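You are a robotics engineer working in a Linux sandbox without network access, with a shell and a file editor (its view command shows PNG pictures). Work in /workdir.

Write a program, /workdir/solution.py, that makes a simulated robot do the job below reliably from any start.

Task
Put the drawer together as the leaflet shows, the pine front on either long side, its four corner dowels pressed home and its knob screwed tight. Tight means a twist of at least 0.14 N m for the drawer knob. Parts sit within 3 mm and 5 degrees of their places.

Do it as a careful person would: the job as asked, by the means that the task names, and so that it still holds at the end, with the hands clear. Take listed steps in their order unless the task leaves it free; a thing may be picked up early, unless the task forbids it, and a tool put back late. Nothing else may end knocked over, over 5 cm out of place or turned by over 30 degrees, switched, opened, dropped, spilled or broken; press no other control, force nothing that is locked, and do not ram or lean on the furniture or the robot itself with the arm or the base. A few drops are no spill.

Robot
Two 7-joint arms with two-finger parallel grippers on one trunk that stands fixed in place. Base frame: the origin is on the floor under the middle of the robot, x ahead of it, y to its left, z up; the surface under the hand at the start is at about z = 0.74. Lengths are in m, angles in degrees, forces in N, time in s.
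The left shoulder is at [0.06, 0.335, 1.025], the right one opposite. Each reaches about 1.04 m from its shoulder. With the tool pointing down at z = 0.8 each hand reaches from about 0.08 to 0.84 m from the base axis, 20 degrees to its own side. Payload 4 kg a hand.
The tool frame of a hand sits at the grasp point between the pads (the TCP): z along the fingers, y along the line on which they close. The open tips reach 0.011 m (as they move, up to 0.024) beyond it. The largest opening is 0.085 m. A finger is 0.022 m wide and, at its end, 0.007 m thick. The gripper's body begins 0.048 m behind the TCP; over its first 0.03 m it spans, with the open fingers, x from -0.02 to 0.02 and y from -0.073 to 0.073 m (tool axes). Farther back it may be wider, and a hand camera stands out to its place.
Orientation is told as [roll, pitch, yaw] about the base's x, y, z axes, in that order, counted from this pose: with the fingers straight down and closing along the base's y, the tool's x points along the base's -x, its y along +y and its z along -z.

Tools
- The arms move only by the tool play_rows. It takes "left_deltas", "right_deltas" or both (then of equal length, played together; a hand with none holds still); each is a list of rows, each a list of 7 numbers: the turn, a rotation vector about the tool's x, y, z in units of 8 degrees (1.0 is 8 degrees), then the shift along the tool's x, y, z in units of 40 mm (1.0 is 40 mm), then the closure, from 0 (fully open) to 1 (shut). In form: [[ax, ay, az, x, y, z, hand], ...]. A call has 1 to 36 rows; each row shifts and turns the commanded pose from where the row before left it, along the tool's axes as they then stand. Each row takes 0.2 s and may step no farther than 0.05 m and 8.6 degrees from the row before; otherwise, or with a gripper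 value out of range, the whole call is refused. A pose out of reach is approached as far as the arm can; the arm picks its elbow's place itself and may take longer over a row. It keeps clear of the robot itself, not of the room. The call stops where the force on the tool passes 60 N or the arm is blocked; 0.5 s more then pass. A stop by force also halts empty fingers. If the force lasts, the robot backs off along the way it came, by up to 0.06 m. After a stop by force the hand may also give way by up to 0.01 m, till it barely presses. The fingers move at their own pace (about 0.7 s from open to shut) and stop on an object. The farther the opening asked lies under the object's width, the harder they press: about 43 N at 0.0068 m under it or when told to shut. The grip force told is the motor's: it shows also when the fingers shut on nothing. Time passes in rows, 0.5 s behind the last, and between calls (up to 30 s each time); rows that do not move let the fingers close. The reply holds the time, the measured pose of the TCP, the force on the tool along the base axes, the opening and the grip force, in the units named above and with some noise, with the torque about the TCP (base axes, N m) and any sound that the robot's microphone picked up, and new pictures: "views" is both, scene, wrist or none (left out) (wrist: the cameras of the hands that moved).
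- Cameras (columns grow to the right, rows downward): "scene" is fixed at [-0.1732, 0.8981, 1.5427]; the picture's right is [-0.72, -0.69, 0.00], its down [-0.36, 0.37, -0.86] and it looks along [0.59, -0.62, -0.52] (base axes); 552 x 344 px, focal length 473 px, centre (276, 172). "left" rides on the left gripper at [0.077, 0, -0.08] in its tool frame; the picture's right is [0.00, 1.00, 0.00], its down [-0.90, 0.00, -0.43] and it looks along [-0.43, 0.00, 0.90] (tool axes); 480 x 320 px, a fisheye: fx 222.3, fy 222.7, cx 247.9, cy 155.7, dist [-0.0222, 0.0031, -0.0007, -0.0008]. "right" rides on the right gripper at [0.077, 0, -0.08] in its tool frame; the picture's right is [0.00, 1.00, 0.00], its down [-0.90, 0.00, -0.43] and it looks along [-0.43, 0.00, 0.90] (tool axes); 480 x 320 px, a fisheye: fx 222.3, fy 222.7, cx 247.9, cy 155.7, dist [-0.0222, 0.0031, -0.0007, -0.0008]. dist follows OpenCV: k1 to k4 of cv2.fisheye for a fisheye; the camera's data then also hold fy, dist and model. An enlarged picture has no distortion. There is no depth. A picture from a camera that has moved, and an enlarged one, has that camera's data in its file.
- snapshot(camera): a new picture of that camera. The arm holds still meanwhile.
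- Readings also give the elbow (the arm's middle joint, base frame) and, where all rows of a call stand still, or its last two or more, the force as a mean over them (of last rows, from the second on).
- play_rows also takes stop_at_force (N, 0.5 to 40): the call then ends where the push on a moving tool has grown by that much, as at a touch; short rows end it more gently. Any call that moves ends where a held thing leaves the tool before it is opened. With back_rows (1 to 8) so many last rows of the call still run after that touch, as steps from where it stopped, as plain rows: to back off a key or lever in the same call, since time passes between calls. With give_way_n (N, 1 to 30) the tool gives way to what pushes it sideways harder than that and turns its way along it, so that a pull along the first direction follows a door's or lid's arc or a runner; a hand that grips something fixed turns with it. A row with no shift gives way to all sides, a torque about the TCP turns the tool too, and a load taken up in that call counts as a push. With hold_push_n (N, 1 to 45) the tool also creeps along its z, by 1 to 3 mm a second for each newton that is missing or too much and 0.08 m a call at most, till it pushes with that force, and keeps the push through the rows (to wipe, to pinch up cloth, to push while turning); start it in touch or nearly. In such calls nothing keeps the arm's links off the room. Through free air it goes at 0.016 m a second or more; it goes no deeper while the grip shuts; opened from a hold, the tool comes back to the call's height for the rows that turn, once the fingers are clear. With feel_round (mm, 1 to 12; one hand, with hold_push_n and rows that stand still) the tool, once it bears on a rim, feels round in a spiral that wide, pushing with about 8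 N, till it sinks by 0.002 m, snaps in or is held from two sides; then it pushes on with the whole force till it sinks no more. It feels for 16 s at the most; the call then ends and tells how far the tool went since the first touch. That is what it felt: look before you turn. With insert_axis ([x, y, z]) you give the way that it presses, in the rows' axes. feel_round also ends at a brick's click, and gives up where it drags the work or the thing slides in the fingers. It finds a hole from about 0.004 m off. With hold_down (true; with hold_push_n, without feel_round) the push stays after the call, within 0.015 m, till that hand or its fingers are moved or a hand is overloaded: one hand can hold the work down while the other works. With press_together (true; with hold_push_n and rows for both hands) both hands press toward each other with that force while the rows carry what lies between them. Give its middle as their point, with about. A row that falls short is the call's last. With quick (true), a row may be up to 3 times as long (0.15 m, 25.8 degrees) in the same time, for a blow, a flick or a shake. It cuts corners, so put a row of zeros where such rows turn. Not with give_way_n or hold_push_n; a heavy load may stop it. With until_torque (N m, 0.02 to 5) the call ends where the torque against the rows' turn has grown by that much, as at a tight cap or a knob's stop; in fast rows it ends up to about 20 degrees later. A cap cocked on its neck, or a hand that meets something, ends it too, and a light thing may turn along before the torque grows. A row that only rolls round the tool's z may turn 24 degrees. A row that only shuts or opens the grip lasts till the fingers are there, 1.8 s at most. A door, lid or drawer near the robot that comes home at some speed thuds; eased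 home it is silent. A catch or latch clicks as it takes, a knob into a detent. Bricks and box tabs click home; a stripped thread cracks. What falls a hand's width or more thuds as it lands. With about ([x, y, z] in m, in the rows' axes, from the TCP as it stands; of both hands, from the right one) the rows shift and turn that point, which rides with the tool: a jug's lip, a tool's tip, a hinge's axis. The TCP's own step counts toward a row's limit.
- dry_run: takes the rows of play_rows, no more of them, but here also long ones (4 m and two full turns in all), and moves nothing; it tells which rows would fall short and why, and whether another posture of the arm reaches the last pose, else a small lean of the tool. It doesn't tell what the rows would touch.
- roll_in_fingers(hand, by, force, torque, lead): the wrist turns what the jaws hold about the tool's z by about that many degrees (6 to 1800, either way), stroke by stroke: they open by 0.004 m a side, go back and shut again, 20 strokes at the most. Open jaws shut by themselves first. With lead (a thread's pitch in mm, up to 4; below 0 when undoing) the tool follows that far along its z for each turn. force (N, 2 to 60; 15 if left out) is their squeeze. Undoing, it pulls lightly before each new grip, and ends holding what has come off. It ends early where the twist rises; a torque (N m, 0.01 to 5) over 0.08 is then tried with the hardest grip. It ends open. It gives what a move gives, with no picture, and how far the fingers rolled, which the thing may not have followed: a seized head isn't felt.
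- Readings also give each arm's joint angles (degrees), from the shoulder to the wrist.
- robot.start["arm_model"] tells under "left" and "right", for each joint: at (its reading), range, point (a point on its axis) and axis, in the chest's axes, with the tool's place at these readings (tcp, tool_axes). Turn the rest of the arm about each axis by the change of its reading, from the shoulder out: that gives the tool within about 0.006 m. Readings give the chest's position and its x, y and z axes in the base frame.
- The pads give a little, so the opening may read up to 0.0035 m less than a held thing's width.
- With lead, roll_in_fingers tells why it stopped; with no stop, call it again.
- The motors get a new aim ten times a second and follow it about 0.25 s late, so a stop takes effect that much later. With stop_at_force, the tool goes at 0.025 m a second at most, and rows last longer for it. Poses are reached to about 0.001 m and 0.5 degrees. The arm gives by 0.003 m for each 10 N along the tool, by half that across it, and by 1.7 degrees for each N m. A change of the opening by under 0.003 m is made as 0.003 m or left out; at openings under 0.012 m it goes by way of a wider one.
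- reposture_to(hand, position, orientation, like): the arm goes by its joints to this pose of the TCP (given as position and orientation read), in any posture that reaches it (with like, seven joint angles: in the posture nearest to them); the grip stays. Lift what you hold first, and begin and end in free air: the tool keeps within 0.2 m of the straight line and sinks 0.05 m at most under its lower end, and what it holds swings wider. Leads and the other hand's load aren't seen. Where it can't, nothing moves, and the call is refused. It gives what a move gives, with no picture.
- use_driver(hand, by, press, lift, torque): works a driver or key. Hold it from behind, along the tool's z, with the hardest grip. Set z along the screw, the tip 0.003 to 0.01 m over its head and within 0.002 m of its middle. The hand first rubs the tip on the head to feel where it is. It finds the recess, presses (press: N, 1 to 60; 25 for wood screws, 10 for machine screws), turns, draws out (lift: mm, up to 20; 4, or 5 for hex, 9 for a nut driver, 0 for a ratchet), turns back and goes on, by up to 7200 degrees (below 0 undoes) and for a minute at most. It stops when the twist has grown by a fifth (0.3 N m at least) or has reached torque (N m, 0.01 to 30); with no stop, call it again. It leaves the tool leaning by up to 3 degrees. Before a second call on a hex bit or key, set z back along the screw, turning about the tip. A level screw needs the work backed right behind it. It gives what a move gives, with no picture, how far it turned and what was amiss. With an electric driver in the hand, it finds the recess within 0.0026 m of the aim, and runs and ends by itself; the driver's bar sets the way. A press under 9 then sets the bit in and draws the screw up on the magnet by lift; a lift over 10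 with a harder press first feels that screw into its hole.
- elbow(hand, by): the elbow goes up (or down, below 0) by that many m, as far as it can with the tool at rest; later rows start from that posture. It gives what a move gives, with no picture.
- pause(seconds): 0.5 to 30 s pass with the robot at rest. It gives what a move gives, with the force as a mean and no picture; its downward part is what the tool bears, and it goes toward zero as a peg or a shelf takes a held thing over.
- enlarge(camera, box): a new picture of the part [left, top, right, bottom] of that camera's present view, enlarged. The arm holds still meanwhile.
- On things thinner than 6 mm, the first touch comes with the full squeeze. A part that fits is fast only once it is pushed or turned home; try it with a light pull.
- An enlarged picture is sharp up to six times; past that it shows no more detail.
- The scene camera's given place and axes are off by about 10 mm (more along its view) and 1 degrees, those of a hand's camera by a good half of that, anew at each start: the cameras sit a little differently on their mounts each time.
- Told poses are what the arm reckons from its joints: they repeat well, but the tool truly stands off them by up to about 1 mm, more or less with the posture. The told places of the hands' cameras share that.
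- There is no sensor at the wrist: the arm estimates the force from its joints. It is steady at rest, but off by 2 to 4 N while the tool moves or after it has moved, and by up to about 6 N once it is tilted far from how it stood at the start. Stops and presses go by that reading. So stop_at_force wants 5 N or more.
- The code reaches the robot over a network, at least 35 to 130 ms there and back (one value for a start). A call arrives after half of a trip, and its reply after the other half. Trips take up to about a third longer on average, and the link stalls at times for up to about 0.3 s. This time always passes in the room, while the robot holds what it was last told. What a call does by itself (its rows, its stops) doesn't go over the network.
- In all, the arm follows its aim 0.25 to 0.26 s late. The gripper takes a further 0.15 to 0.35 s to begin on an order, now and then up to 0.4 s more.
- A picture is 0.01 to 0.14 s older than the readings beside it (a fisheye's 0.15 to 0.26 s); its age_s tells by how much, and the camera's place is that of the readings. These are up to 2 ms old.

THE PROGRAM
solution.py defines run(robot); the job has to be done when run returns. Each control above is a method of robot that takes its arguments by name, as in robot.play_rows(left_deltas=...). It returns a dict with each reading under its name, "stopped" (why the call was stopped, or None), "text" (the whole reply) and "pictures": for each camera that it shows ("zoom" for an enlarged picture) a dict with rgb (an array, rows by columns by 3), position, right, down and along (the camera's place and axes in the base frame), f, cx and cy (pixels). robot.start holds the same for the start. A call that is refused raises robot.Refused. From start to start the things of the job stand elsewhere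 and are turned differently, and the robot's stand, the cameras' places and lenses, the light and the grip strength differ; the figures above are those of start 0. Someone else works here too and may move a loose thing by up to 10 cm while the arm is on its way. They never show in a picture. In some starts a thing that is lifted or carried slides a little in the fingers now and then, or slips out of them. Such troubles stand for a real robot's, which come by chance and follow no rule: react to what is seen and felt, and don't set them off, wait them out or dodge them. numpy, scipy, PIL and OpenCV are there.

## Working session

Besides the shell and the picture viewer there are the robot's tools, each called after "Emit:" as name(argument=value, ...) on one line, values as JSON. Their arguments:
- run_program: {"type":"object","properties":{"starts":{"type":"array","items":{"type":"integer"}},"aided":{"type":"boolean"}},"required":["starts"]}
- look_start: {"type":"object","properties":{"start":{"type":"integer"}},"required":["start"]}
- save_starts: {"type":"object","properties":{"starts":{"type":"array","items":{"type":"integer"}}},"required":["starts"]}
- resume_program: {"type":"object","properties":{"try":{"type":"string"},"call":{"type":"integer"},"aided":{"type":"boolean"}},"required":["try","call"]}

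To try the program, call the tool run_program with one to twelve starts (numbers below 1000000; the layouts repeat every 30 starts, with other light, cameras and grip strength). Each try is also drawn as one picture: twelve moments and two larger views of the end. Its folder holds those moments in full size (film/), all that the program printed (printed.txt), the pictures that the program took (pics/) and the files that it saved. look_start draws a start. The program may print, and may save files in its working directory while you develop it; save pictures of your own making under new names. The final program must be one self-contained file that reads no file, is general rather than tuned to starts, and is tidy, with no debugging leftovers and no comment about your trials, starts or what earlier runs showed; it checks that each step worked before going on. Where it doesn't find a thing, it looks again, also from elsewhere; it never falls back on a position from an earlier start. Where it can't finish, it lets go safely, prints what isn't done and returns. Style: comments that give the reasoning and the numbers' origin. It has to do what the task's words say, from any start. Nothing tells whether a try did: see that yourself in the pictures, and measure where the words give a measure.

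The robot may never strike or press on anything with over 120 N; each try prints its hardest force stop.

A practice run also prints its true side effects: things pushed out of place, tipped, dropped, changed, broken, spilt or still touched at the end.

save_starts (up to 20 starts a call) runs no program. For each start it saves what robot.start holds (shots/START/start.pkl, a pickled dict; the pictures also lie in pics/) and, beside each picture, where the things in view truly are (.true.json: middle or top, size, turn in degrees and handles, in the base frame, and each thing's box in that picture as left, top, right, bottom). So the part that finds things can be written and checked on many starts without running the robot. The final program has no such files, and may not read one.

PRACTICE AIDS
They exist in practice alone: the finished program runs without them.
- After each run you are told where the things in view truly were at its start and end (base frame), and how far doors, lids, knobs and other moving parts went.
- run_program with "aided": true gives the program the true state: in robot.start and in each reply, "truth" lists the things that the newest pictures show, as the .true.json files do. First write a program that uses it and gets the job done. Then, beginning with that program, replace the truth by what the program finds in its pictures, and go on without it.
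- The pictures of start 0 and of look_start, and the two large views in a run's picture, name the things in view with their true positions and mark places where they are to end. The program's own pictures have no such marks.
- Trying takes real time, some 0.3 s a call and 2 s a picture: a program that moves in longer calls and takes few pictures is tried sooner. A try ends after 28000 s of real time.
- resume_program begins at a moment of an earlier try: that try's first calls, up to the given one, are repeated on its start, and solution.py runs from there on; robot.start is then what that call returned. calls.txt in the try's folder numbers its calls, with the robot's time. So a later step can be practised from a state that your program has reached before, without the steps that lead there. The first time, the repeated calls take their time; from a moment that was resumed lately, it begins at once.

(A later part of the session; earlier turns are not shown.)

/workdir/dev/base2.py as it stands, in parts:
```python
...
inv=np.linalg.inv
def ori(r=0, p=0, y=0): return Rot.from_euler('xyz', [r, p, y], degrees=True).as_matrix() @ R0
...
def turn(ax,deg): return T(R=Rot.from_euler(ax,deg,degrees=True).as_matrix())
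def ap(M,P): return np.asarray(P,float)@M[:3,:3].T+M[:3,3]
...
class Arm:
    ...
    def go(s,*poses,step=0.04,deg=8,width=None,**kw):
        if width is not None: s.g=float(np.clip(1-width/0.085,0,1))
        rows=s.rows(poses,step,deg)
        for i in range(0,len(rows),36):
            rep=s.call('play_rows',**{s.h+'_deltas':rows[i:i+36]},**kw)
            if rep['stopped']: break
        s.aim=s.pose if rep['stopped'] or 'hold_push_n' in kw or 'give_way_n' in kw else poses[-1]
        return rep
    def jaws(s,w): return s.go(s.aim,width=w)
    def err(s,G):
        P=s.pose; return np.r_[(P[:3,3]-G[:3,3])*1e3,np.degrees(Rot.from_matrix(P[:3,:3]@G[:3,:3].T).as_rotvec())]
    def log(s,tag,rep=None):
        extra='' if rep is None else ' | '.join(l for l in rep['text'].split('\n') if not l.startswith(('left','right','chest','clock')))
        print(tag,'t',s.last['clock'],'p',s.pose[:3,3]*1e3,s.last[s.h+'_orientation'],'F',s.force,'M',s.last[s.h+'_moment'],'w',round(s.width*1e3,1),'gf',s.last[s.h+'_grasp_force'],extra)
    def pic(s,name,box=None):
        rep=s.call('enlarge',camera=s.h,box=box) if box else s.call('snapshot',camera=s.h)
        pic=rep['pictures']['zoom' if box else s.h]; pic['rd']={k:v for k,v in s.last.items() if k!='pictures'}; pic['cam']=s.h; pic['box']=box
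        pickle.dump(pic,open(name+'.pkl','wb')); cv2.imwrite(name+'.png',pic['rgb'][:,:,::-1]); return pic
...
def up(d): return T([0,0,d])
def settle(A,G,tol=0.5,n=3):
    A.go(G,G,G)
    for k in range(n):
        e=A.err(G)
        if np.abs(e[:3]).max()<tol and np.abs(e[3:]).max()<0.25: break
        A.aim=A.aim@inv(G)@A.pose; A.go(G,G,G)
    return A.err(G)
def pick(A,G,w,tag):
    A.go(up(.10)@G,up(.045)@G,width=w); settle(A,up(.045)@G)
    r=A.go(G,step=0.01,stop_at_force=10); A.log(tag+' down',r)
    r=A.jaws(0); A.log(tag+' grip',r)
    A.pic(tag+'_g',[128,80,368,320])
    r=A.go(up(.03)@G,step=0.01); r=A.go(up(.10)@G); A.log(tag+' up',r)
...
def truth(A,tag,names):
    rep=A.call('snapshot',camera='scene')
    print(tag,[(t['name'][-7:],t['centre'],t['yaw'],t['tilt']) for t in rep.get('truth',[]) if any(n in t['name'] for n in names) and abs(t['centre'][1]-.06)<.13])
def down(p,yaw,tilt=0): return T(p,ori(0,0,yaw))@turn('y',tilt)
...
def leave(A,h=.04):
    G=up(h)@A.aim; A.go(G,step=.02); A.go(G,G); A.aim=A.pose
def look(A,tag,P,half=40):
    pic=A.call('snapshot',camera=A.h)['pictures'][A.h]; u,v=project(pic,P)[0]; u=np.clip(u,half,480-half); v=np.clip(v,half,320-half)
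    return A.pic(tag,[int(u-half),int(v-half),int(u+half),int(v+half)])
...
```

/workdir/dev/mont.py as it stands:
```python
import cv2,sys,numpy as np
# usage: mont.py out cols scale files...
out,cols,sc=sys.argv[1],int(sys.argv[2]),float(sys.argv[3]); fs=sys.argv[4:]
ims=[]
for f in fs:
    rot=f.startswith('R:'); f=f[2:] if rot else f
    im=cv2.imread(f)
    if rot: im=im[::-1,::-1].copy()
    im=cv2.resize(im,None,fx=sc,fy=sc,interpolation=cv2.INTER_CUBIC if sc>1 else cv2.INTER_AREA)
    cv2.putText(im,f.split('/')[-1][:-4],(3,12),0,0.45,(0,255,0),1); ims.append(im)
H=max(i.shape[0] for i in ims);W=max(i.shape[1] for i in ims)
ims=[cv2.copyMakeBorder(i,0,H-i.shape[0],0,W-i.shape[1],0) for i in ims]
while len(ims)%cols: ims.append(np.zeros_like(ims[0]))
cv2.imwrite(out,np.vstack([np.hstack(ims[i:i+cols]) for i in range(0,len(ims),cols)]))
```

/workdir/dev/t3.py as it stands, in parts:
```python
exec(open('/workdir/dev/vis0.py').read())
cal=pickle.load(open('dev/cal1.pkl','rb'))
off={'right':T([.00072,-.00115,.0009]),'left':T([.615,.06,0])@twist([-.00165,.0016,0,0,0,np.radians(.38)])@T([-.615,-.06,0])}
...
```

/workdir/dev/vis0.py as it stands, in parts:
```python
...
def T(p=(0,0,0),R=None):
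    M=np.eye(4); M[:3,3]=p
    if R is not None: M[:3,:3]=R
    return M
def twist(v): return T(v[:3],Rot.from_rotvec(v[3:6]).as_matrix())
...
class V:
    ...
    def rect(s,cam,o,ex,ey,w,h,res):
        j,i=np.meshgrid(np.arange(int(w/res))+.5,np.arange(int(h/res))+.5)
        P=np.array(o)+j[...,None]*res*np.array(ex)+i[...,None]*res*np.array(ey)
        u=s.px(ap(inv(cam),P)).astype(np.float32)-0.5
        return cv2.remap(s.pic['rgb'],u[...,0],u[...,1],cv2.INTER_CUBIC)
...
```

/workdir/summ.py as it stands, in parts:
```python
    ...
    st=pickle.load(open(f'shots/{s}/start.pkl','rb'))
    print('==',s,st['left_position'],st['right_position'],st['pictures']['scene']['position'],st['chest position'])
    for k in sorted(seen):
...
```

Emit:
resume_program(try="runs/017_start1", call=440, aided=true)

```text
start 1: the program ran to its end; ended at 682 s after 47 calls; force stops 0; side effects: none; picture: runs/019_start1/film.png
truly, at the start (base frame, m): drawer side middle [0.75, 0.375, 0.782], turned -90.0 degrees; drawer side middle [0.75, 0.327, 0.782], turned 90.0 degrees; drawer back middle [0.67, -0.18, 0.782], turned 0.0 degrees; pine drawer front middle [0.67, -0.25, 0.779], turned 0.0 degrees; long divider middle [0.67, -0.1, 0.78], turned 0.0 degrees; long divider middle [0.67, -0.138, 0.78], turned 0.0 degrees; short divider middle [0.585, 0.375, 0.78], turned -90.0 degrees; short divider middle [0.585, 0.337, 0.78], turned -90.0 degrees; short divider middle [0.585, 0.299, 0.78], turned -90.0 degrees; short divider middle [0.585, 0.261, 0.78], turned -90.0 degrees; pencil trough middle [0.757, 0.038, 0.764], turned 88.0 degrees; drawer knob middle [0.589, 0.229, 0.767], turned 77.0 degrees; drawer bottom middle [0.615, 0.06, 0.764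], turned -90.0 degrees; drawer board middle [0.67, 0.06, 0.756], turned -90.0 degrees
truly, at the end (base frame, m): drawer side middle [0.614, 0.168, 0.788], turned -90.0 degrees; drawer side middle [0.615, -0.05, 0.788], turned 90.0 degrees; drawer back middle [0.679, 0.059, 0.788], turned 90.0 degrees; pine drawer front middle [0.544, 0.059, 0.788], turned -90.0 degrees; long divider middle [0.644, 0.059, 0.786], turned 90.0 degrees; long divider middle [0.585, 0.059, 0.786], turned 90.0 degrees; short divider middle [0.616, 0.135, 0.816], turned -90.0 degrees; short divider middle [0.614, 0.085, 0.786], turned -90.0 degrees; short divider middle [0.614, 0.033, 0.786], turned -90.0 degrees; short divider middle [0.614, -0.017, 0.786], turned -90.0 degrees; pencil trough middle [0.619, 0.058, 0.824], turned 87.0 degrees; drawer knob middle [0.589, 0.229, 0.767], turned 79.0 degrees; walnut dowel middle [0.55, -0.05, 0.792], turned -56.0 degrees; drawer bottom middle [0.615, 0.059, 0.764], turned -90.0 degrees; drawer board middle [0.67, 0.06, 0.756], turned -90.0 degrees
tr down t 632.3 p [757.3  27.7 787.1] [-0.2, 27.9, -92.3] F [-0.3  0.6 -1.6] M [0.04, -0.03, -0.11] w 54.7 gf 0.2 
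tr grip t 633.8 p [757.3  27.7 787.6] [-0.2, 27.9, -92.3] F [-0.2  0.5 -1.4] M [0.04, -0.04, -0.12] w 36.8 gf 45.7 
tr up t 637.1 p [756.5  27.8 887. ] [0.0, 28.0, -92.3] F [ 0.3 -1.1 -1. ] M [0.23, -0.07, -0.12] w 36.8 gf 45.3 
[ 4.25 -1.71  5.5   0.3  -0.53 -0.48]
tr t 645.9 p [618.9  48.4 850.5] [0.5, 28.3, -90.1] F [ 0.5  1.2 -1.5] M [0.03, 0.03, -0.13] w 36.8 gf 45.8 stopped in row 5 (right hand): the force on the tool changed by as much as was asked (hand on the other arm); the commanded pose now lies on the row's line, as far along as the tool got
[ 3.55 -1.61 26.5   0.3  -0.44 -0.34]
T [(' trough', [0.619, 0.058, 0.824], 87.0, 27)]
```

```bash
cd /workdir; r=runs/019_start1; python3 dev/mont.py pics/m.png 3 0.9 $r/{tr_h,tr_d,st_z,kn_z,kn_z2,hand_a,hand_az,hand_bz,hand_cz}.png
```

```text
(no output)
```

View /workdir/pics/m.png

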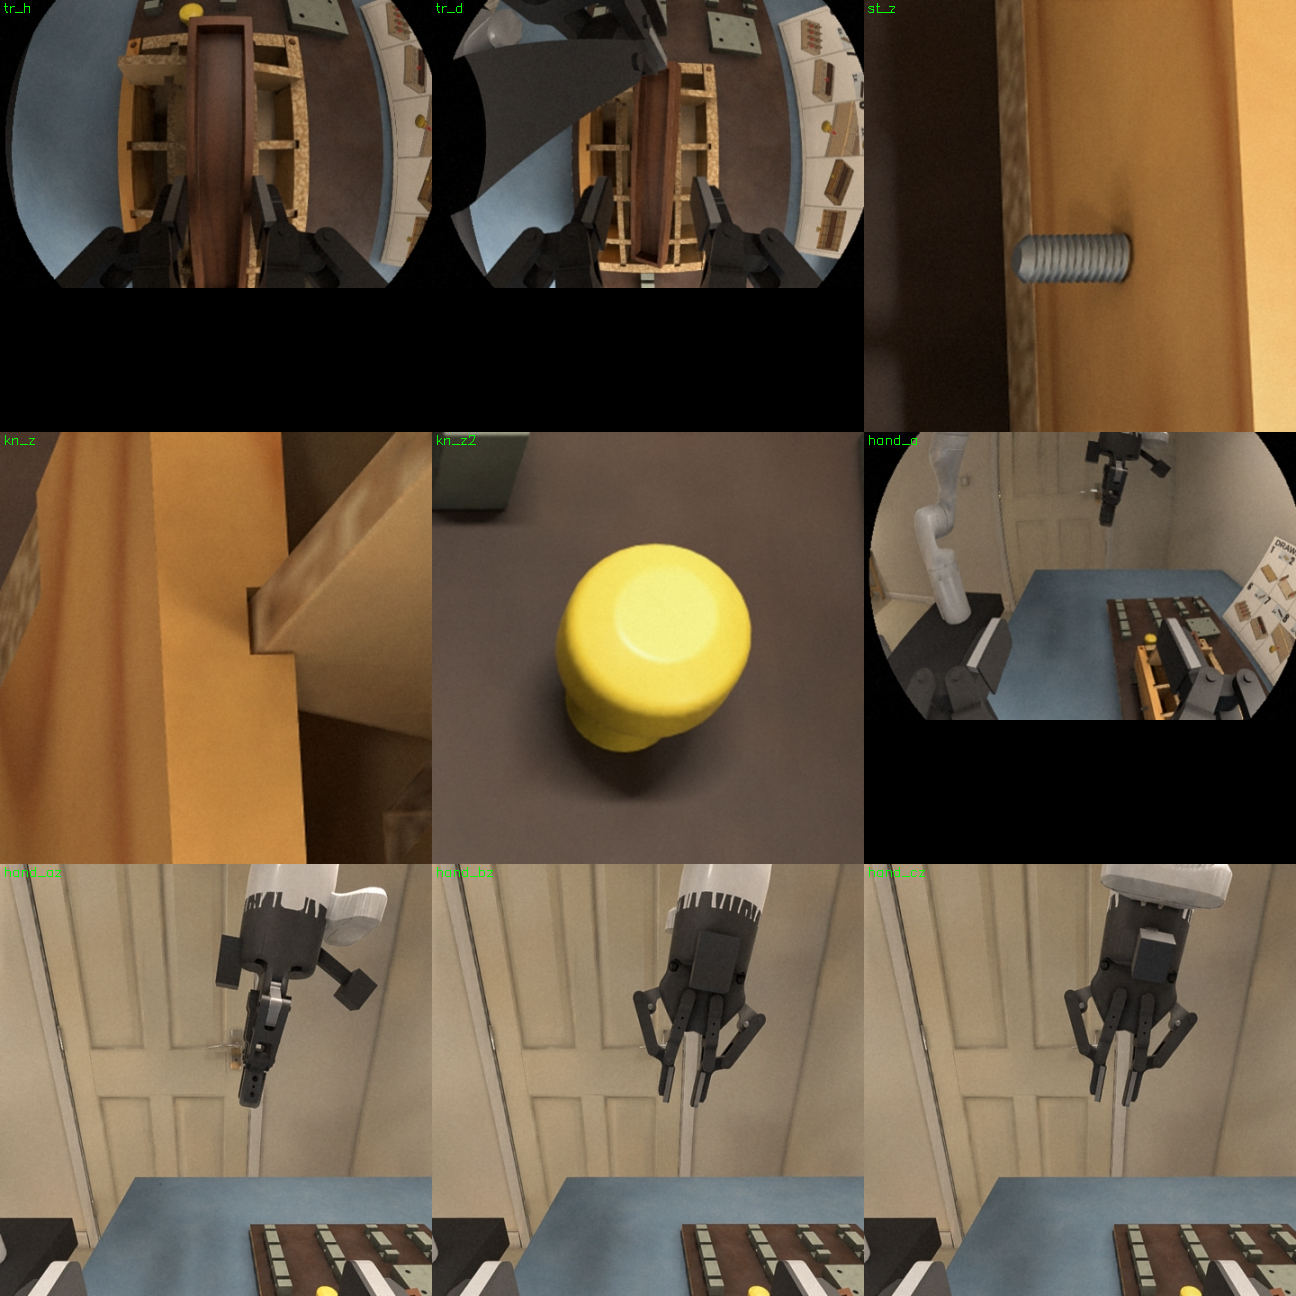

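```bash
cd /workdir; cat > dev/t6.py <<'EOF'
exec(open('/workdir/dev/vis0.py').read())
cal=pickle.load(open('dev/cal1.pkl','rb'))
ims=[]
for f in ('hand_az','hand_bz','hand_cz'):
    v=V(f'runs/019_start1/{f}.pkl')
    im=v.rect(v.cam@twist(cal['right']),[.45-.11,.25,.98+.22],[1,0,0],[0,0,-1],.22,.26,.0005)
    im=np.clip(im.astype(float)*1.6,0,255).astype(np.uint8)
    for k in range(0,440,40):
        cv2.line(im,(k+20,0),(k+20,520),(0,255,0) if k!=200 else (255,0,0),1); cv2.putText(im,str((k+20)//2-110),(k+20,515),0,.35,(255,255,0))
    for k in range(0,520,40):
        cv2.line(im,(0,k),(440,k),(0,255,0),1); cv2.putText(im,str(220-k//2),(0,k+10),0,.35,(255,255,0))
    ims.append(im)
cv2.imwrite('pics/m.png',np.hstack(ims)[:,:,::-1])
EOF
python3 dev/t6.py
```

```text
(no output)
```

View /workdir/pics/m.png

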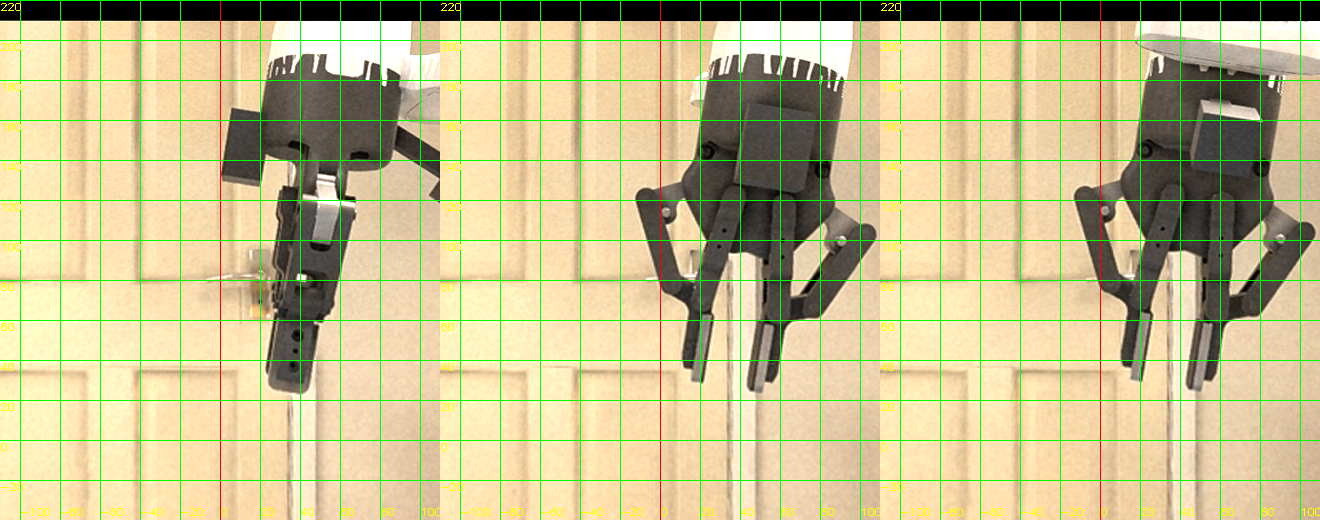

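```bash
cd /workdir; cat > dev/t6.py <<'EOF'
exec(open('/workdir/dev/vis0.py').read())
cal=pickle.load(open('dev/cal1.pkl','rb'))
ims=[]
for f,ax in (('hand_az',0),('hand_bz',1),('hand_cz',1)):
    v=V(f'runs/019_start1/{f}.pkl'); rd=v.pic['rd']; print(rd['left_position'],rd['left_orientation'],rd['right_position'],rd['right_orientation'])
    M=T(rd['left_position'],ori(*rd['left_orientation']))
    e=M[:3,ax]
    im=v.rect(v.cam@twist(cal['right']),M[:3,3]-.11*e-.22*M[:3,2],e,M[:3,2],.22,.26,.0005)
    im=np.clip(im.astype(float)*1.6,0,255).astype(np.uint8)
    for k in range(0,440,40):
        cv2.line(im,(k+20,0),(k+20,520),(0,255,0) if k!=200 else (255,0,0),1); cv2.putText(im,str((k+20)//2-110),(k+20,515),0,.35,(0,0,255))
    for k in range(0,520,40):
        cv2.line(im,(0,k),(440,k),(0,255,0),1); cv2.putText(im,str(220-k//2),(0,k+10),0,.35,(0,0,255))
    ims.append(im)
cv2.imwrite('pics/m.png',np.hstack(ims)[:,:,::-1])
EOF
python3 dev/t6.py
```

```text
[0.4885, 0.2877, 1.0244] [-0.1, -9.3, 178.8] [0.4508, -0.0002, 0.9997] [-48.0, 89.9, -137.7]
[0.4887, 0.2876, 1.0243] [-9.5, 0.0, -90.9] [0.4503, -0.0001, 0.9996] [-34.8, 89.9, -124.6]
[0.488, 0.2879, 1.0254] [9.5, 0.0, 88.9] [0.4503, -0.0001, 0.9996] [-35.0, 89.9, -124.9]
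```

View /workdir/pics/m.png

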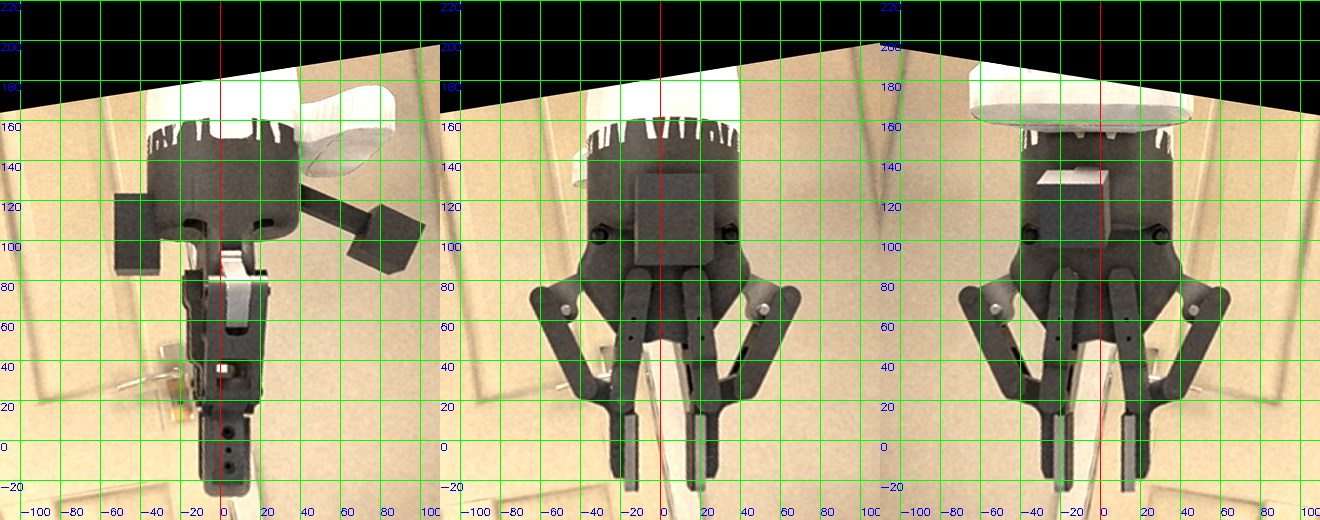

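```bash
cd /workdir; cat > dev/e2.py <<'EOF'
def run(robot):
    last=dict(robot.start); L=Arm(robot,'left',last); R=Arm(robot,'right',last)
    X,Y,Z=.6155,.06,.764
    L.go(down([.5,.2,.95],-180,15),down([.40,.40,.95],-180,0))
    G=down([.757,.038-.01,.773-.007+.021],-92,28)
    R.go(down([.62,-.15,.95],-135,20))
    pick(R,G,.055,'tr')
    P=T([X,Y,.792])@turn('z',90)@inv(T([.757,.038,.755])@turn('z',88))@G
    R.go(up(.06)@P,up(.026)@P); print(settle(R,up(.026)@P)); R.pic('tr_h')
    r=R.go(up(.008)@P,step=.002,stop_at_force=6); R.log('tr',r); print(R.err(P))
    R.jaws(.046); leave(R,.06); R.pic('tr_d'); truth(R,'T',['trough'])
    R.go(down([.55,-.15,.95],-135,10),down([.40,-.35,.95],-180,0))
    # knob
    K=T([.589,.229,.773])
    G=down([.589,.229,.773],-60,-40)@T([0,0,-.015])
    L.go(down([.5,.3,.95],-90,0)); L.go(up(.1)@G); print(L.last['left_joint angles'])
    pick(L,G,.045,'kn')
    H=inv(L.pose)@up(.1)@K; print(H)
    L.go(down([.48,.25,.92],-120,0)); L.go(down([.45,.15,.9],-180,40))
    G=down([X-.07-.018,Y,.788],-180,50)@T([0,0,-.015])
    P=T([-.018,0,0])@G
    L.go(up(.03)@P); print(settle(L,P)); L.pic('k_h'); look(L,'k_hz',[X-.085,Y,.788],60); print(L.last['left_joint angles']); truth(L,'T',['knob'])
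    r=L.go(G,step=.001,stop_at_force=6); L.log('touch',r); print(L.err(G)); look(L,'k_tz',[X-.085,Y,.788],60); truth(L,'T',['knob'])
EOF
cat dev/base2.py dev/e2.py > solution.py
```

```text
(no output)
```

Emit:
resume_program(try="runs/017_start1", call=440, aided=true)

```text
start 1: the program ran to its end; ended at 691 s after 48 calls; force stops 0; side effects: dr knob is still touched; picture: runs/020_start1/film.png
truly, at the start (base frame, m): drawer side middle [0.75, 0.375, 0.782], turned -90.0 degrees; drawer side middle [0.75, 0.327, 0.782], turned 90.0 degrees; drawer back middle [0.67, -0.18, 0.782], turned 0.0 degrees; pine drawer front middle [0.67, -0.25, 0.779], turned 0.0 degrees; long divider middle [0.67, -0.1, 0.78], turned 0.0 degrees; long divider middle [0.67, -0.138, 0.78], turned 0.0 degrees; short divider middle [0.585, 0.375, 0.78], turned -90.0 degrees; short divider middle [0.585, 0.337, 0.78], turned -90.0 degrees; short divider middle [0.585, 0.299, 0.78], turned -90.0 degrees; short divider middle [0.585, 0.261, 0.78], turned -90.0 degrees; pencil trough middle [0.757, 0.038, 0.764], turned 88.0 degrees; drawer knob middle [0.589, 0.229, 0.767], turned 77.0 degrees; drawer bottom middle [0.615, 0.06, 0.764], turned -90.0 degrees; drawer board middle [0.67, 0.06, 0.756], turned -90.0 degrees
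truly, at the end (base frame, m): drawer side middle [0.616, 0.168, 0.788], turned -90.0 degrees; drawer side middle [0.616, -0.05, 0.788], turned 90.0 degrees; drawer back middle [0.68, 0.059, 0.788], turned 90.0 degrees; pine drawer front middle [0.546, 0.059, 0.788], turned -90.0 degrees; long divider middle [0.646, 0.059, 0.786], turned 90.0 degrees; long divider middle [0.586, 0.059, 0.786], turned 90.0 degrees; short divider middle [0.615, 0.136, 0.818], turned -90.0 degrees; short divider middle [0.616, 0.085, 0.786], turned -90.0 degrees; short divider middle [0.616, 0.033, 0.786], turned -90.0 degrees; short divider middle [0.616, -0.016, 0.786], turned -90.0 degrees; pencil trough middle [0.618, 0.057, 0.822], turned 88.0 degrees; drawer knob middle [0.529, 0.059, 0.788], turned -90.0 degrees; walnut dowel middle [0.552, -0.05, 0.792], turned -56.0 degrees; walnut dowel middle [0.552, 0.168, 0.792], turned -100.0 degrees; drawer bottom middle [0.616, 0.059, 0.764], turned -90.0 degrees; drawer board middle [0.67, 0.06, 0.756], turned -90.0 degrees
tr down t 635.0 p [757.3  28.  787.3] [-0.1, 28.2, -92.1] F [-1.3 -1.  -1.3] M [0.26, -0.17, -0.13] w 54.7 gf 0.1 
tr grip t 637.0 p [757.4  28.  787.6] [-0.1, 28.2, -92.1] F [-1.4 -0.8 -1.3] M [0.25, -0.17, -0.14] w 36.8 gf 45.4 
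tr up t 640.2 p [756.4  27.4 886.7] [0.0, 28.3, -92.1] F [-0.7  2.2  0. ] M [-0.18, -0.08, -0.15] w 36.8 gf 45.4 
[ 0.05 -0.11  1.1   0.   -0.35  0.21]
tr t 648.8 p [614.8  49.7 851.6] [0.2, 27.7, -89.3] F [ 1.4  0.1 -0.3] M [0.27, 0.16, -0.05] w 36.8 gf 45.6 stopped in row 4 (right hand): the force on the tool changed by as much as was asked; the commanded pose now lies on the row's line, as far along as the tool got
[-1.05 -0.31 27.6  -0.3  -0.18  0.61]
T [(' trough', [0.617, 0.057, 0.822], 88.0, 15)]
[-3.7, 34.9, 10.3, 107.9, -68.8, 47.4, -54.7]
kn down t 670.0 p [584.  237.2 783.9] [0.2, -40.0, -60.2] F [-0.2  0.5 -1.5] M [-0.42, 0.1, -0.08] w 44.8 gf 0.1 
kn grip t 671.9 p [584.  237.3 784.3] [0.2, -40.0, -60.2] F [-0.3  0.4 -1.1] M [-0.4, 0.08, -0.04] w 25.6 gf 45.1 
kn up t 674.3 p [583.6 237.5 885.2] [0.0, -39.8, -59.8] F [-0.4  0.4 -0.7] M [-0.36, 0.23, -0.08] w 25.6 gf 45.8 
[[-0.39  0.66 -0.64  0.  ]
 [ 0.86  0.5   0.    0.  ]
 [ 0.32 -0.55 -0.77  0.02]
 [ 0.    0.    0.    1.  ]]
[ 0.49  0.1  -0.74  0.    0.2  -0.3 ]
[95.1, 68.4, 64.1, 129.2, 27.3, -24.0, -97.8]
T [('er knob', [0.516, 0.059, 0.788], -90.0, 90)]
touch t 690.3 p [511.2  60.2 797. ] [0.0, 49.8, 179.7] F [-1.   0.1  1.5] M [0.0, 0.1, 0.08] w 25.6 gf 46.0 stopped in row 17 (left hand): the force on the tool changed by as much as was asked; the commanded pose now lies on the row's line, as far along as the tool got
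[-4.81  0.2  -0.64  0.    0.2  -0.3 ]
T [('er knob', [0.529, 0.059, 0.788], -90.0, 90)]
```

```bash
cd /workdir; rm pics/m.png; r=runs/020_start1; cat $r/printed.txt; tail -12 $r/calls.txt | tr '\n' ';'; python3 dev/mont.py pics/m.png 3 0.9 $r/{tr_h,tr_d,kn_g,k_h,k_hz,k_tz}.png
```

```text
tr down t 635.0 p [757.3  28.  787.3] [-0.1, 28.2, -92.1] F [-1.3 -1.  -1.3] M [0.26, -0.17, -0.13] w 54.7 gf 0.1 
tr grip t 637.0 p [757.4  28.  787.6] [-0.1, 28.2, -92.1] F [-1.4 -0.8 -1.3] M [0.25, -0.17, -0.14] w 36.8 gf 45.4 
tr up t 640.2 p [756.4  27.4 886.7] [0.0, 28.3, -92.1] F [-0.7  2.2  0. ] M [-0.18, -0.08, -0.15] w 36.8 gf 45.4 
[ 0.05 -0.11  1.1   0.   -0.35  0.21]
tr t 648.8 p [614.8  49.7 851.6] [0.2, 27.7, -89.3] F [ 1.4  0.1 -0.3] M [0.27, 0.16, -0.05] w 36.8 gf 45.6 stopped in row 4 (right hand): the force on the tool changed by as much as was asked; the commanded pose now lies on the row's line, as far along as the tool got
[-1.05 -0.31 27.6  -0.3  -0.18  0.61]
T [(' trough', [0.617, 0.057, 0.822], 88.0, 15)]
[-3.7, 34.9, 10.3, 107.9, -68.8, 47.4, -54.7]
kn down t 670.0 p [584.  237.2 783.9] [0.2, -40.0, -60.2] F [-0.2  0.5 -1.5] M [-0.42, 0.1, -0.08] w 44.8 gf 0.1 
kn grip t 671.9 p [584.  237.3 784.3] [0.2, -40.0, -60.2] F [-0.3  0.4 -1.1] M [-0.4, 0.08, -0.04] w 25.6 gf 45.1 
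kn up t 674.3 p [583.6 237.5 885.2] [0.0, -39.8, -59.8] F [-0.4  0.4 -0.7] M [-0.36, 0.23, -0.08] w 25.6 gf 45.8 
[[-0.39  0.66 -0.64  0.  ]
 [ 0.86  0.5   0.    0.  ]
 [ 0.32 -0.55 -0.77  0.02]
 [ 0.    0.    0.    1.  ]]
[ 0.49  0.1  -0.74  0.    0.2  -0.3 ]
[95.1, 68.4, 64.1, 129.2, 27.3, -24.0, -97.8]
T [('er knob', [0.516, 0.059, 0.788], -90.0, 90)]
touch t 690.3 p [511.2  60.2 797. ] [0.0, 49.8, 179.7] F [-1.   0.1  1.5] M [0.0, 0.1, 0.08] w 25.6 gf 46.0 stopped in row 17 (left hand): the force on the tool changed by as much as was asked; the commanded pose now lies on the row's line, as far along as the tool got
[-4.81  0.2  -0.64  0.    0.2  -0.3 ]
T [('er knob', [0.529, 0.059, 0.788], -90.0, 90)]
477 682.0 s play_rows;478 683.3 s play_rows;479 684.5 s play_rows;480 685.7 s play_rows;481 685.9 s snapshot;482 686.0 s snapshot;483 686.2 s enlarge;484 686.3 s snapshot;485 690.3 s play_rows;486 690.4 s snapshot;487 690.6 s enlarge;488 690.7 s snapshot;
```

View /workdir/pics/m.png

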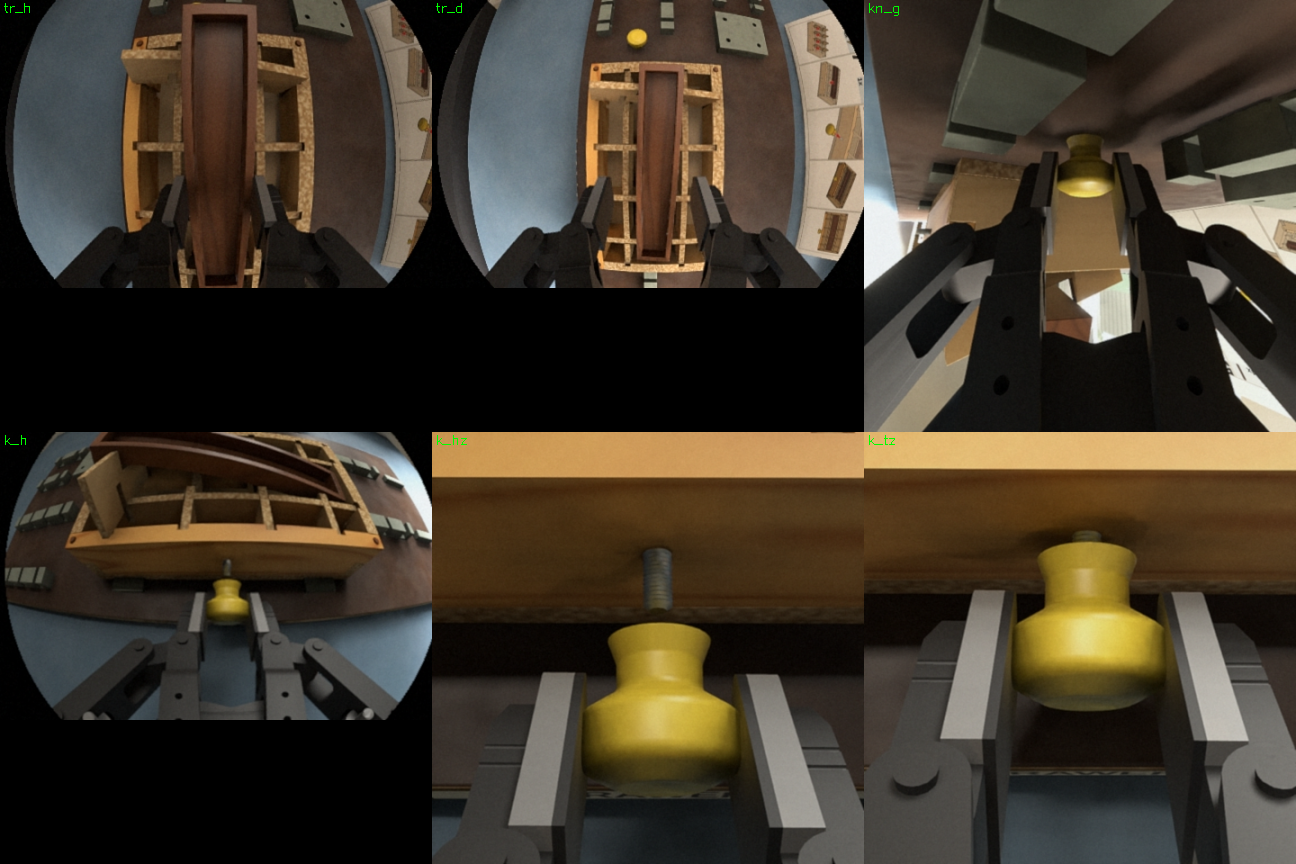

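```bash
cd /workdir; cat > dev/e2.py <<'EOF'
def run(robot):
    last=dict(robot.start); L=Arm(robot,'left',last); R=Arm(robot,'right',last)
    L.log('start'); L.g=1
    G0=L.pose; K=ap(G0,[0,0,.015]); print(K)
    def at(th,dx=0): return T(K+[dx,0,0])@turn('x',th)@T(-K)@G0
    def arc(a,b,dx0=0,dx1=0,st=5): 
        n=int(np.ceil(abs(b-a)/st)); return [at(a+(b-a)*i/n,dx0+(dx1-dx0)*i/n) for i in range(1,n+1)]
    def show(tag,r):
        P=L.pose; k=ap(P,[0,0,.015]); th=np.degrees(Rot.from_matrix(P[:3,:3]@G0[:3,:3].T).as_rotvec())
        print(tag,L.last['clock'],'k',(k-K)*1e3,'th',th,'F',L.force,'M',L.last['left_moment'],'w',L.width,L.last['left_grasp_force'],r['stopped'],[l for l in r['text'].split('\n') if 'heard' in l])
    r=L.go(*arc(0,-35,0,.001),*[at(-35,.001)]*2); show('back',r); print(L.last['left_joint angles'])
    dx=.002
    for i in range(26):
        r=L.go(*arc(-35,35,dx,dx+.0002),*[at(35,dx+.0002)]*2); show(f'turn{i}',r); dx+=.0002
        if i==0: print(L.last['left_joint angles']); dx-=.001
        if r['stopped']: break
        r=L.jaws(.036)
        r=L.go(*arc(35,-35,dx,dx,8),*[at(-35,dx)]*2); show('   back',r)
        if i%3==0: look(L,f'k{i}',K+[.012,0,0],40); truth(L,'T',['knob'])
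        r=L.jaws(0.0245)
EOF
cat dev/base2.py dev/e2.py > solution.py
```

```text
(no output)
```

Emit:
resume_program(try="runs/020_start1", call=485, aided=true)

```text
start 1: the program ran to its end; ended at 949 s after 132 calls; force stops 0; side effects: dr knob is still touched; picture: runs/021_start1/film.png
truly, at the start (base frame, m): drawer side middle [0.75, 0.375, 0.782], turned -90.0 degrees; drawer side middle [0.75, 0.327, 0.782], turned 90.0 degrees; drawer back middle [0.67, -0.18, 0.782], turned 0.0 degrees; pine drawer front middle [0.67, -0.25, 0.779], turned 0.0 degrees; long divider middle [0.67, -0.1, 0.78], turned 0.0 degrees; long divider middle [0.67, -0.138, 0.78], turned 0.0 degrees; short divider middle [0.585, 0.375, 0.78], turned -90.0 degrees; short divider middle [0.585, 0.337, 0.78], turned -90.0 degrees; short divider middle [0.585, 0.299, 0.78], turned -90.0 degrees; short divider middle [0.585, 0.261, 0.78], turned -90.0 degrees; pencil trough middle [0.757, 0.038, 0.764], turned 88.0 degrees; drawer knob middle [0.589, 0.229, 0.767], turned 77.0 degrees; drawer bottom middle [0.615, 0.06, 0.764], turned -90.0 degrees; drawer board middle [0.67, 0.06, 0.756], turned -90.0 degrees
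truly, at the end (base frame, m): drawer side middle [0.616, 0.17, 0.788], turned -91.0 degrees; drawer side middle [0.614, -0.048, 0.788], turned 89.0 degrees; drawer back middle [0.679, 0.06, 0.788], turned 90.0 degrees; pine drawer front middle [0.545, 0.062, 0.791], turned -91.0 degrees; long divider middle [0.645, 0.061, 0.786], turned 89.0 degrees; long divider middle [0.585, 0.062, 0.786], turned 89.0 degrees; short divider middle [0.616, 0.138, 0.818], turned -91.0 degrees; short divider middle [0.615, 0.087, 0.786], turned -91.0 degrees; short divider middle [0.615, 0.035, 0.786], turned -91.0 degrees; short divider middle [0.614, -0.015, 0.786], turned -91.0 degrees; pencil trough middle [0.618, 0.059, 0.822], turned 87.0 degrees; drawer knob middle [0.531, 0.062, 0.791], turned -90.0 degrees; walnut dowel middle [0.55, -0.047, 0.792], turned -57.0 degrees; walnut dowel middle [0.552, 0.171, 0.792], turned -101.0 degrees; drawer bottom middle [0.615, 0.061, 0.764], turned -90.0 degrees; drawer board middle [0.67, 0.06, 0.756], turned -90.0 degrees
0.3] M [-0.01, 0.14, 0.02] w 0.0256 4.0 None []
   back 857.9 k [3.39 8.05 0.13] th [-34.37   0.7    0.13] F [-0.8  2.2 -0.4] M [-0.43, -0.02, -0.14] w 0.036 0.6 None []
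turn17 863.2 k [2.82 2.82 0.04] th [35.27  0.64 -0.39] F [ 2.3 -7.4 -2.6] M [0.2, -0.08, 0.21] w 0.0253 3.8 None []
   back 867.7 k [3.21 8.64 0.66] th [-34.5    0.59   0.17] F [-1.7  1.6  0.7] M [-0.44, -0.26, -0.21] w 0.036 1.1 None []
turn18 872.8 k [ 3.23  3.19 -0.27] th [35.15  0.59 -0.44] F [  1.7 -10.2  -1.8] M [0.12, -0.05, 0.1] w 0.0253 4.5 None []
   back 877.7 k [3.03 9.04 0.89] th [-34.63   0.49   0.22] F [-0.5  0.7  0.6] M [-0.38, -0.24, -0.18] w 0.0365 1.2 None []
T [('er knob', [0.531, 0.061, 0.788], 89.0, 91)]
turn19 883.2 k [ 3.53  3.86 -1.17] th [35.33  0.63 -0.71] F [ 2.4 -8.6 -2.5] M [-0.02, -0.15, -0.05] w 0.0253 4.6 None []
   back 888.1 k [2.89 9.26 1.01] th [-34.6    0.83   0.42] F [-0.6 -1.4  1.1] M [-0.22, -0.15, 0.06] w 0.0365 1.1 None []
turn20 893.2 k [ 3.51  3.71 -0.55] th [35.12  0.84 -0.93] F [ 1.1 -7.9 -5.6] M [-0.03, -0.38, -0.13] w 0.0256 5.4 None []
   back 898.1 k [3.04 8.01 1.97] th [-34.64   1.1    0.25] F [-0.6 -3.5 -1.1] M [-0.13, -0.13, -0.03] w 0.0365 1.1 None []
turn21 903.2 k [ 2.9   3.84 -0.74] th [35.07  0.82 -0.71] F [ 1.2 -7.2 -3.5] M [-0.15, 0.03, -0.14] w 0.0256 4.3 None []
   back 907.7 k [3.3  7.84 1.85] th [-34.55   0.67   0.2 ] F [-1.6 -3.2 -0.8] M [-0.28, -0.21, -0.05] w 0.0365 2.1 None []
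T [('er knob', [0.531, 0.062, 0.792], -90.0, 90)]
turn22 913.2 k [ 3.39  4.11 -0.57] th [35.12  0.97 -0.93] F [ 1.9 -8.  -4.7] M [0.03, -0.1, -0.05] w 0.0256 4.9 None []
   back 917.8 k [2.85 7.92 1.59] th [-34.29   0.91   0.01] F [-2.  -4.8  0.6] M [-0.17, 0.01, -0.14] w 0.0365 1.9 None []
turn23 923.0 k [ 2.88  4.31 -0.79] th [35.05  1.03 -0.91] F [-1.7 -8.6 -3.7] M [0.05, -0.08, 0.0] w 0.0256 4.3 None []
   back 927.6 k [3.01 7.61 1.1 ] th [-34.77   1.15  -0.19] F [-0.5 -5.9 -0.3] M [-0.28, -0.15, -0.01] w 0.0368 2.6 None []
turn24 932.9 k [2.98 5.66 0.35] th [35.3   1.01 -0.81] F [ 0.3 -8.7 -2.6] M [0.09, 0.03, 0.09] w 0.0256 4.4 None []
   back 937.5 k [2.92 7.9  1.92] th [-34.66   1.02  -0.33] F [ 0.8 -5.9  0.6] M [-0.16, 0.16, -0.08] w 0.0368 2.2 None []
T [('er knob', [0.532, 0.062, 0.792], -91.0, 89)]
turn25 943.0 k [ 2.78  5.65 -0.06] th [35.36  1.05 -0.93] F [-2.4 -6.7 -0.7] M [-0.1, 0.14, -0.26] w 0.0256 4.7 None []
   back 947.5 k [3.62 8.48 2.27] th [-34.52   1.14   0.01] F [-0.1 -7.5  0.3] M [-0.11, -0.07, -0.02] w 0.0368 2.7 None []
```

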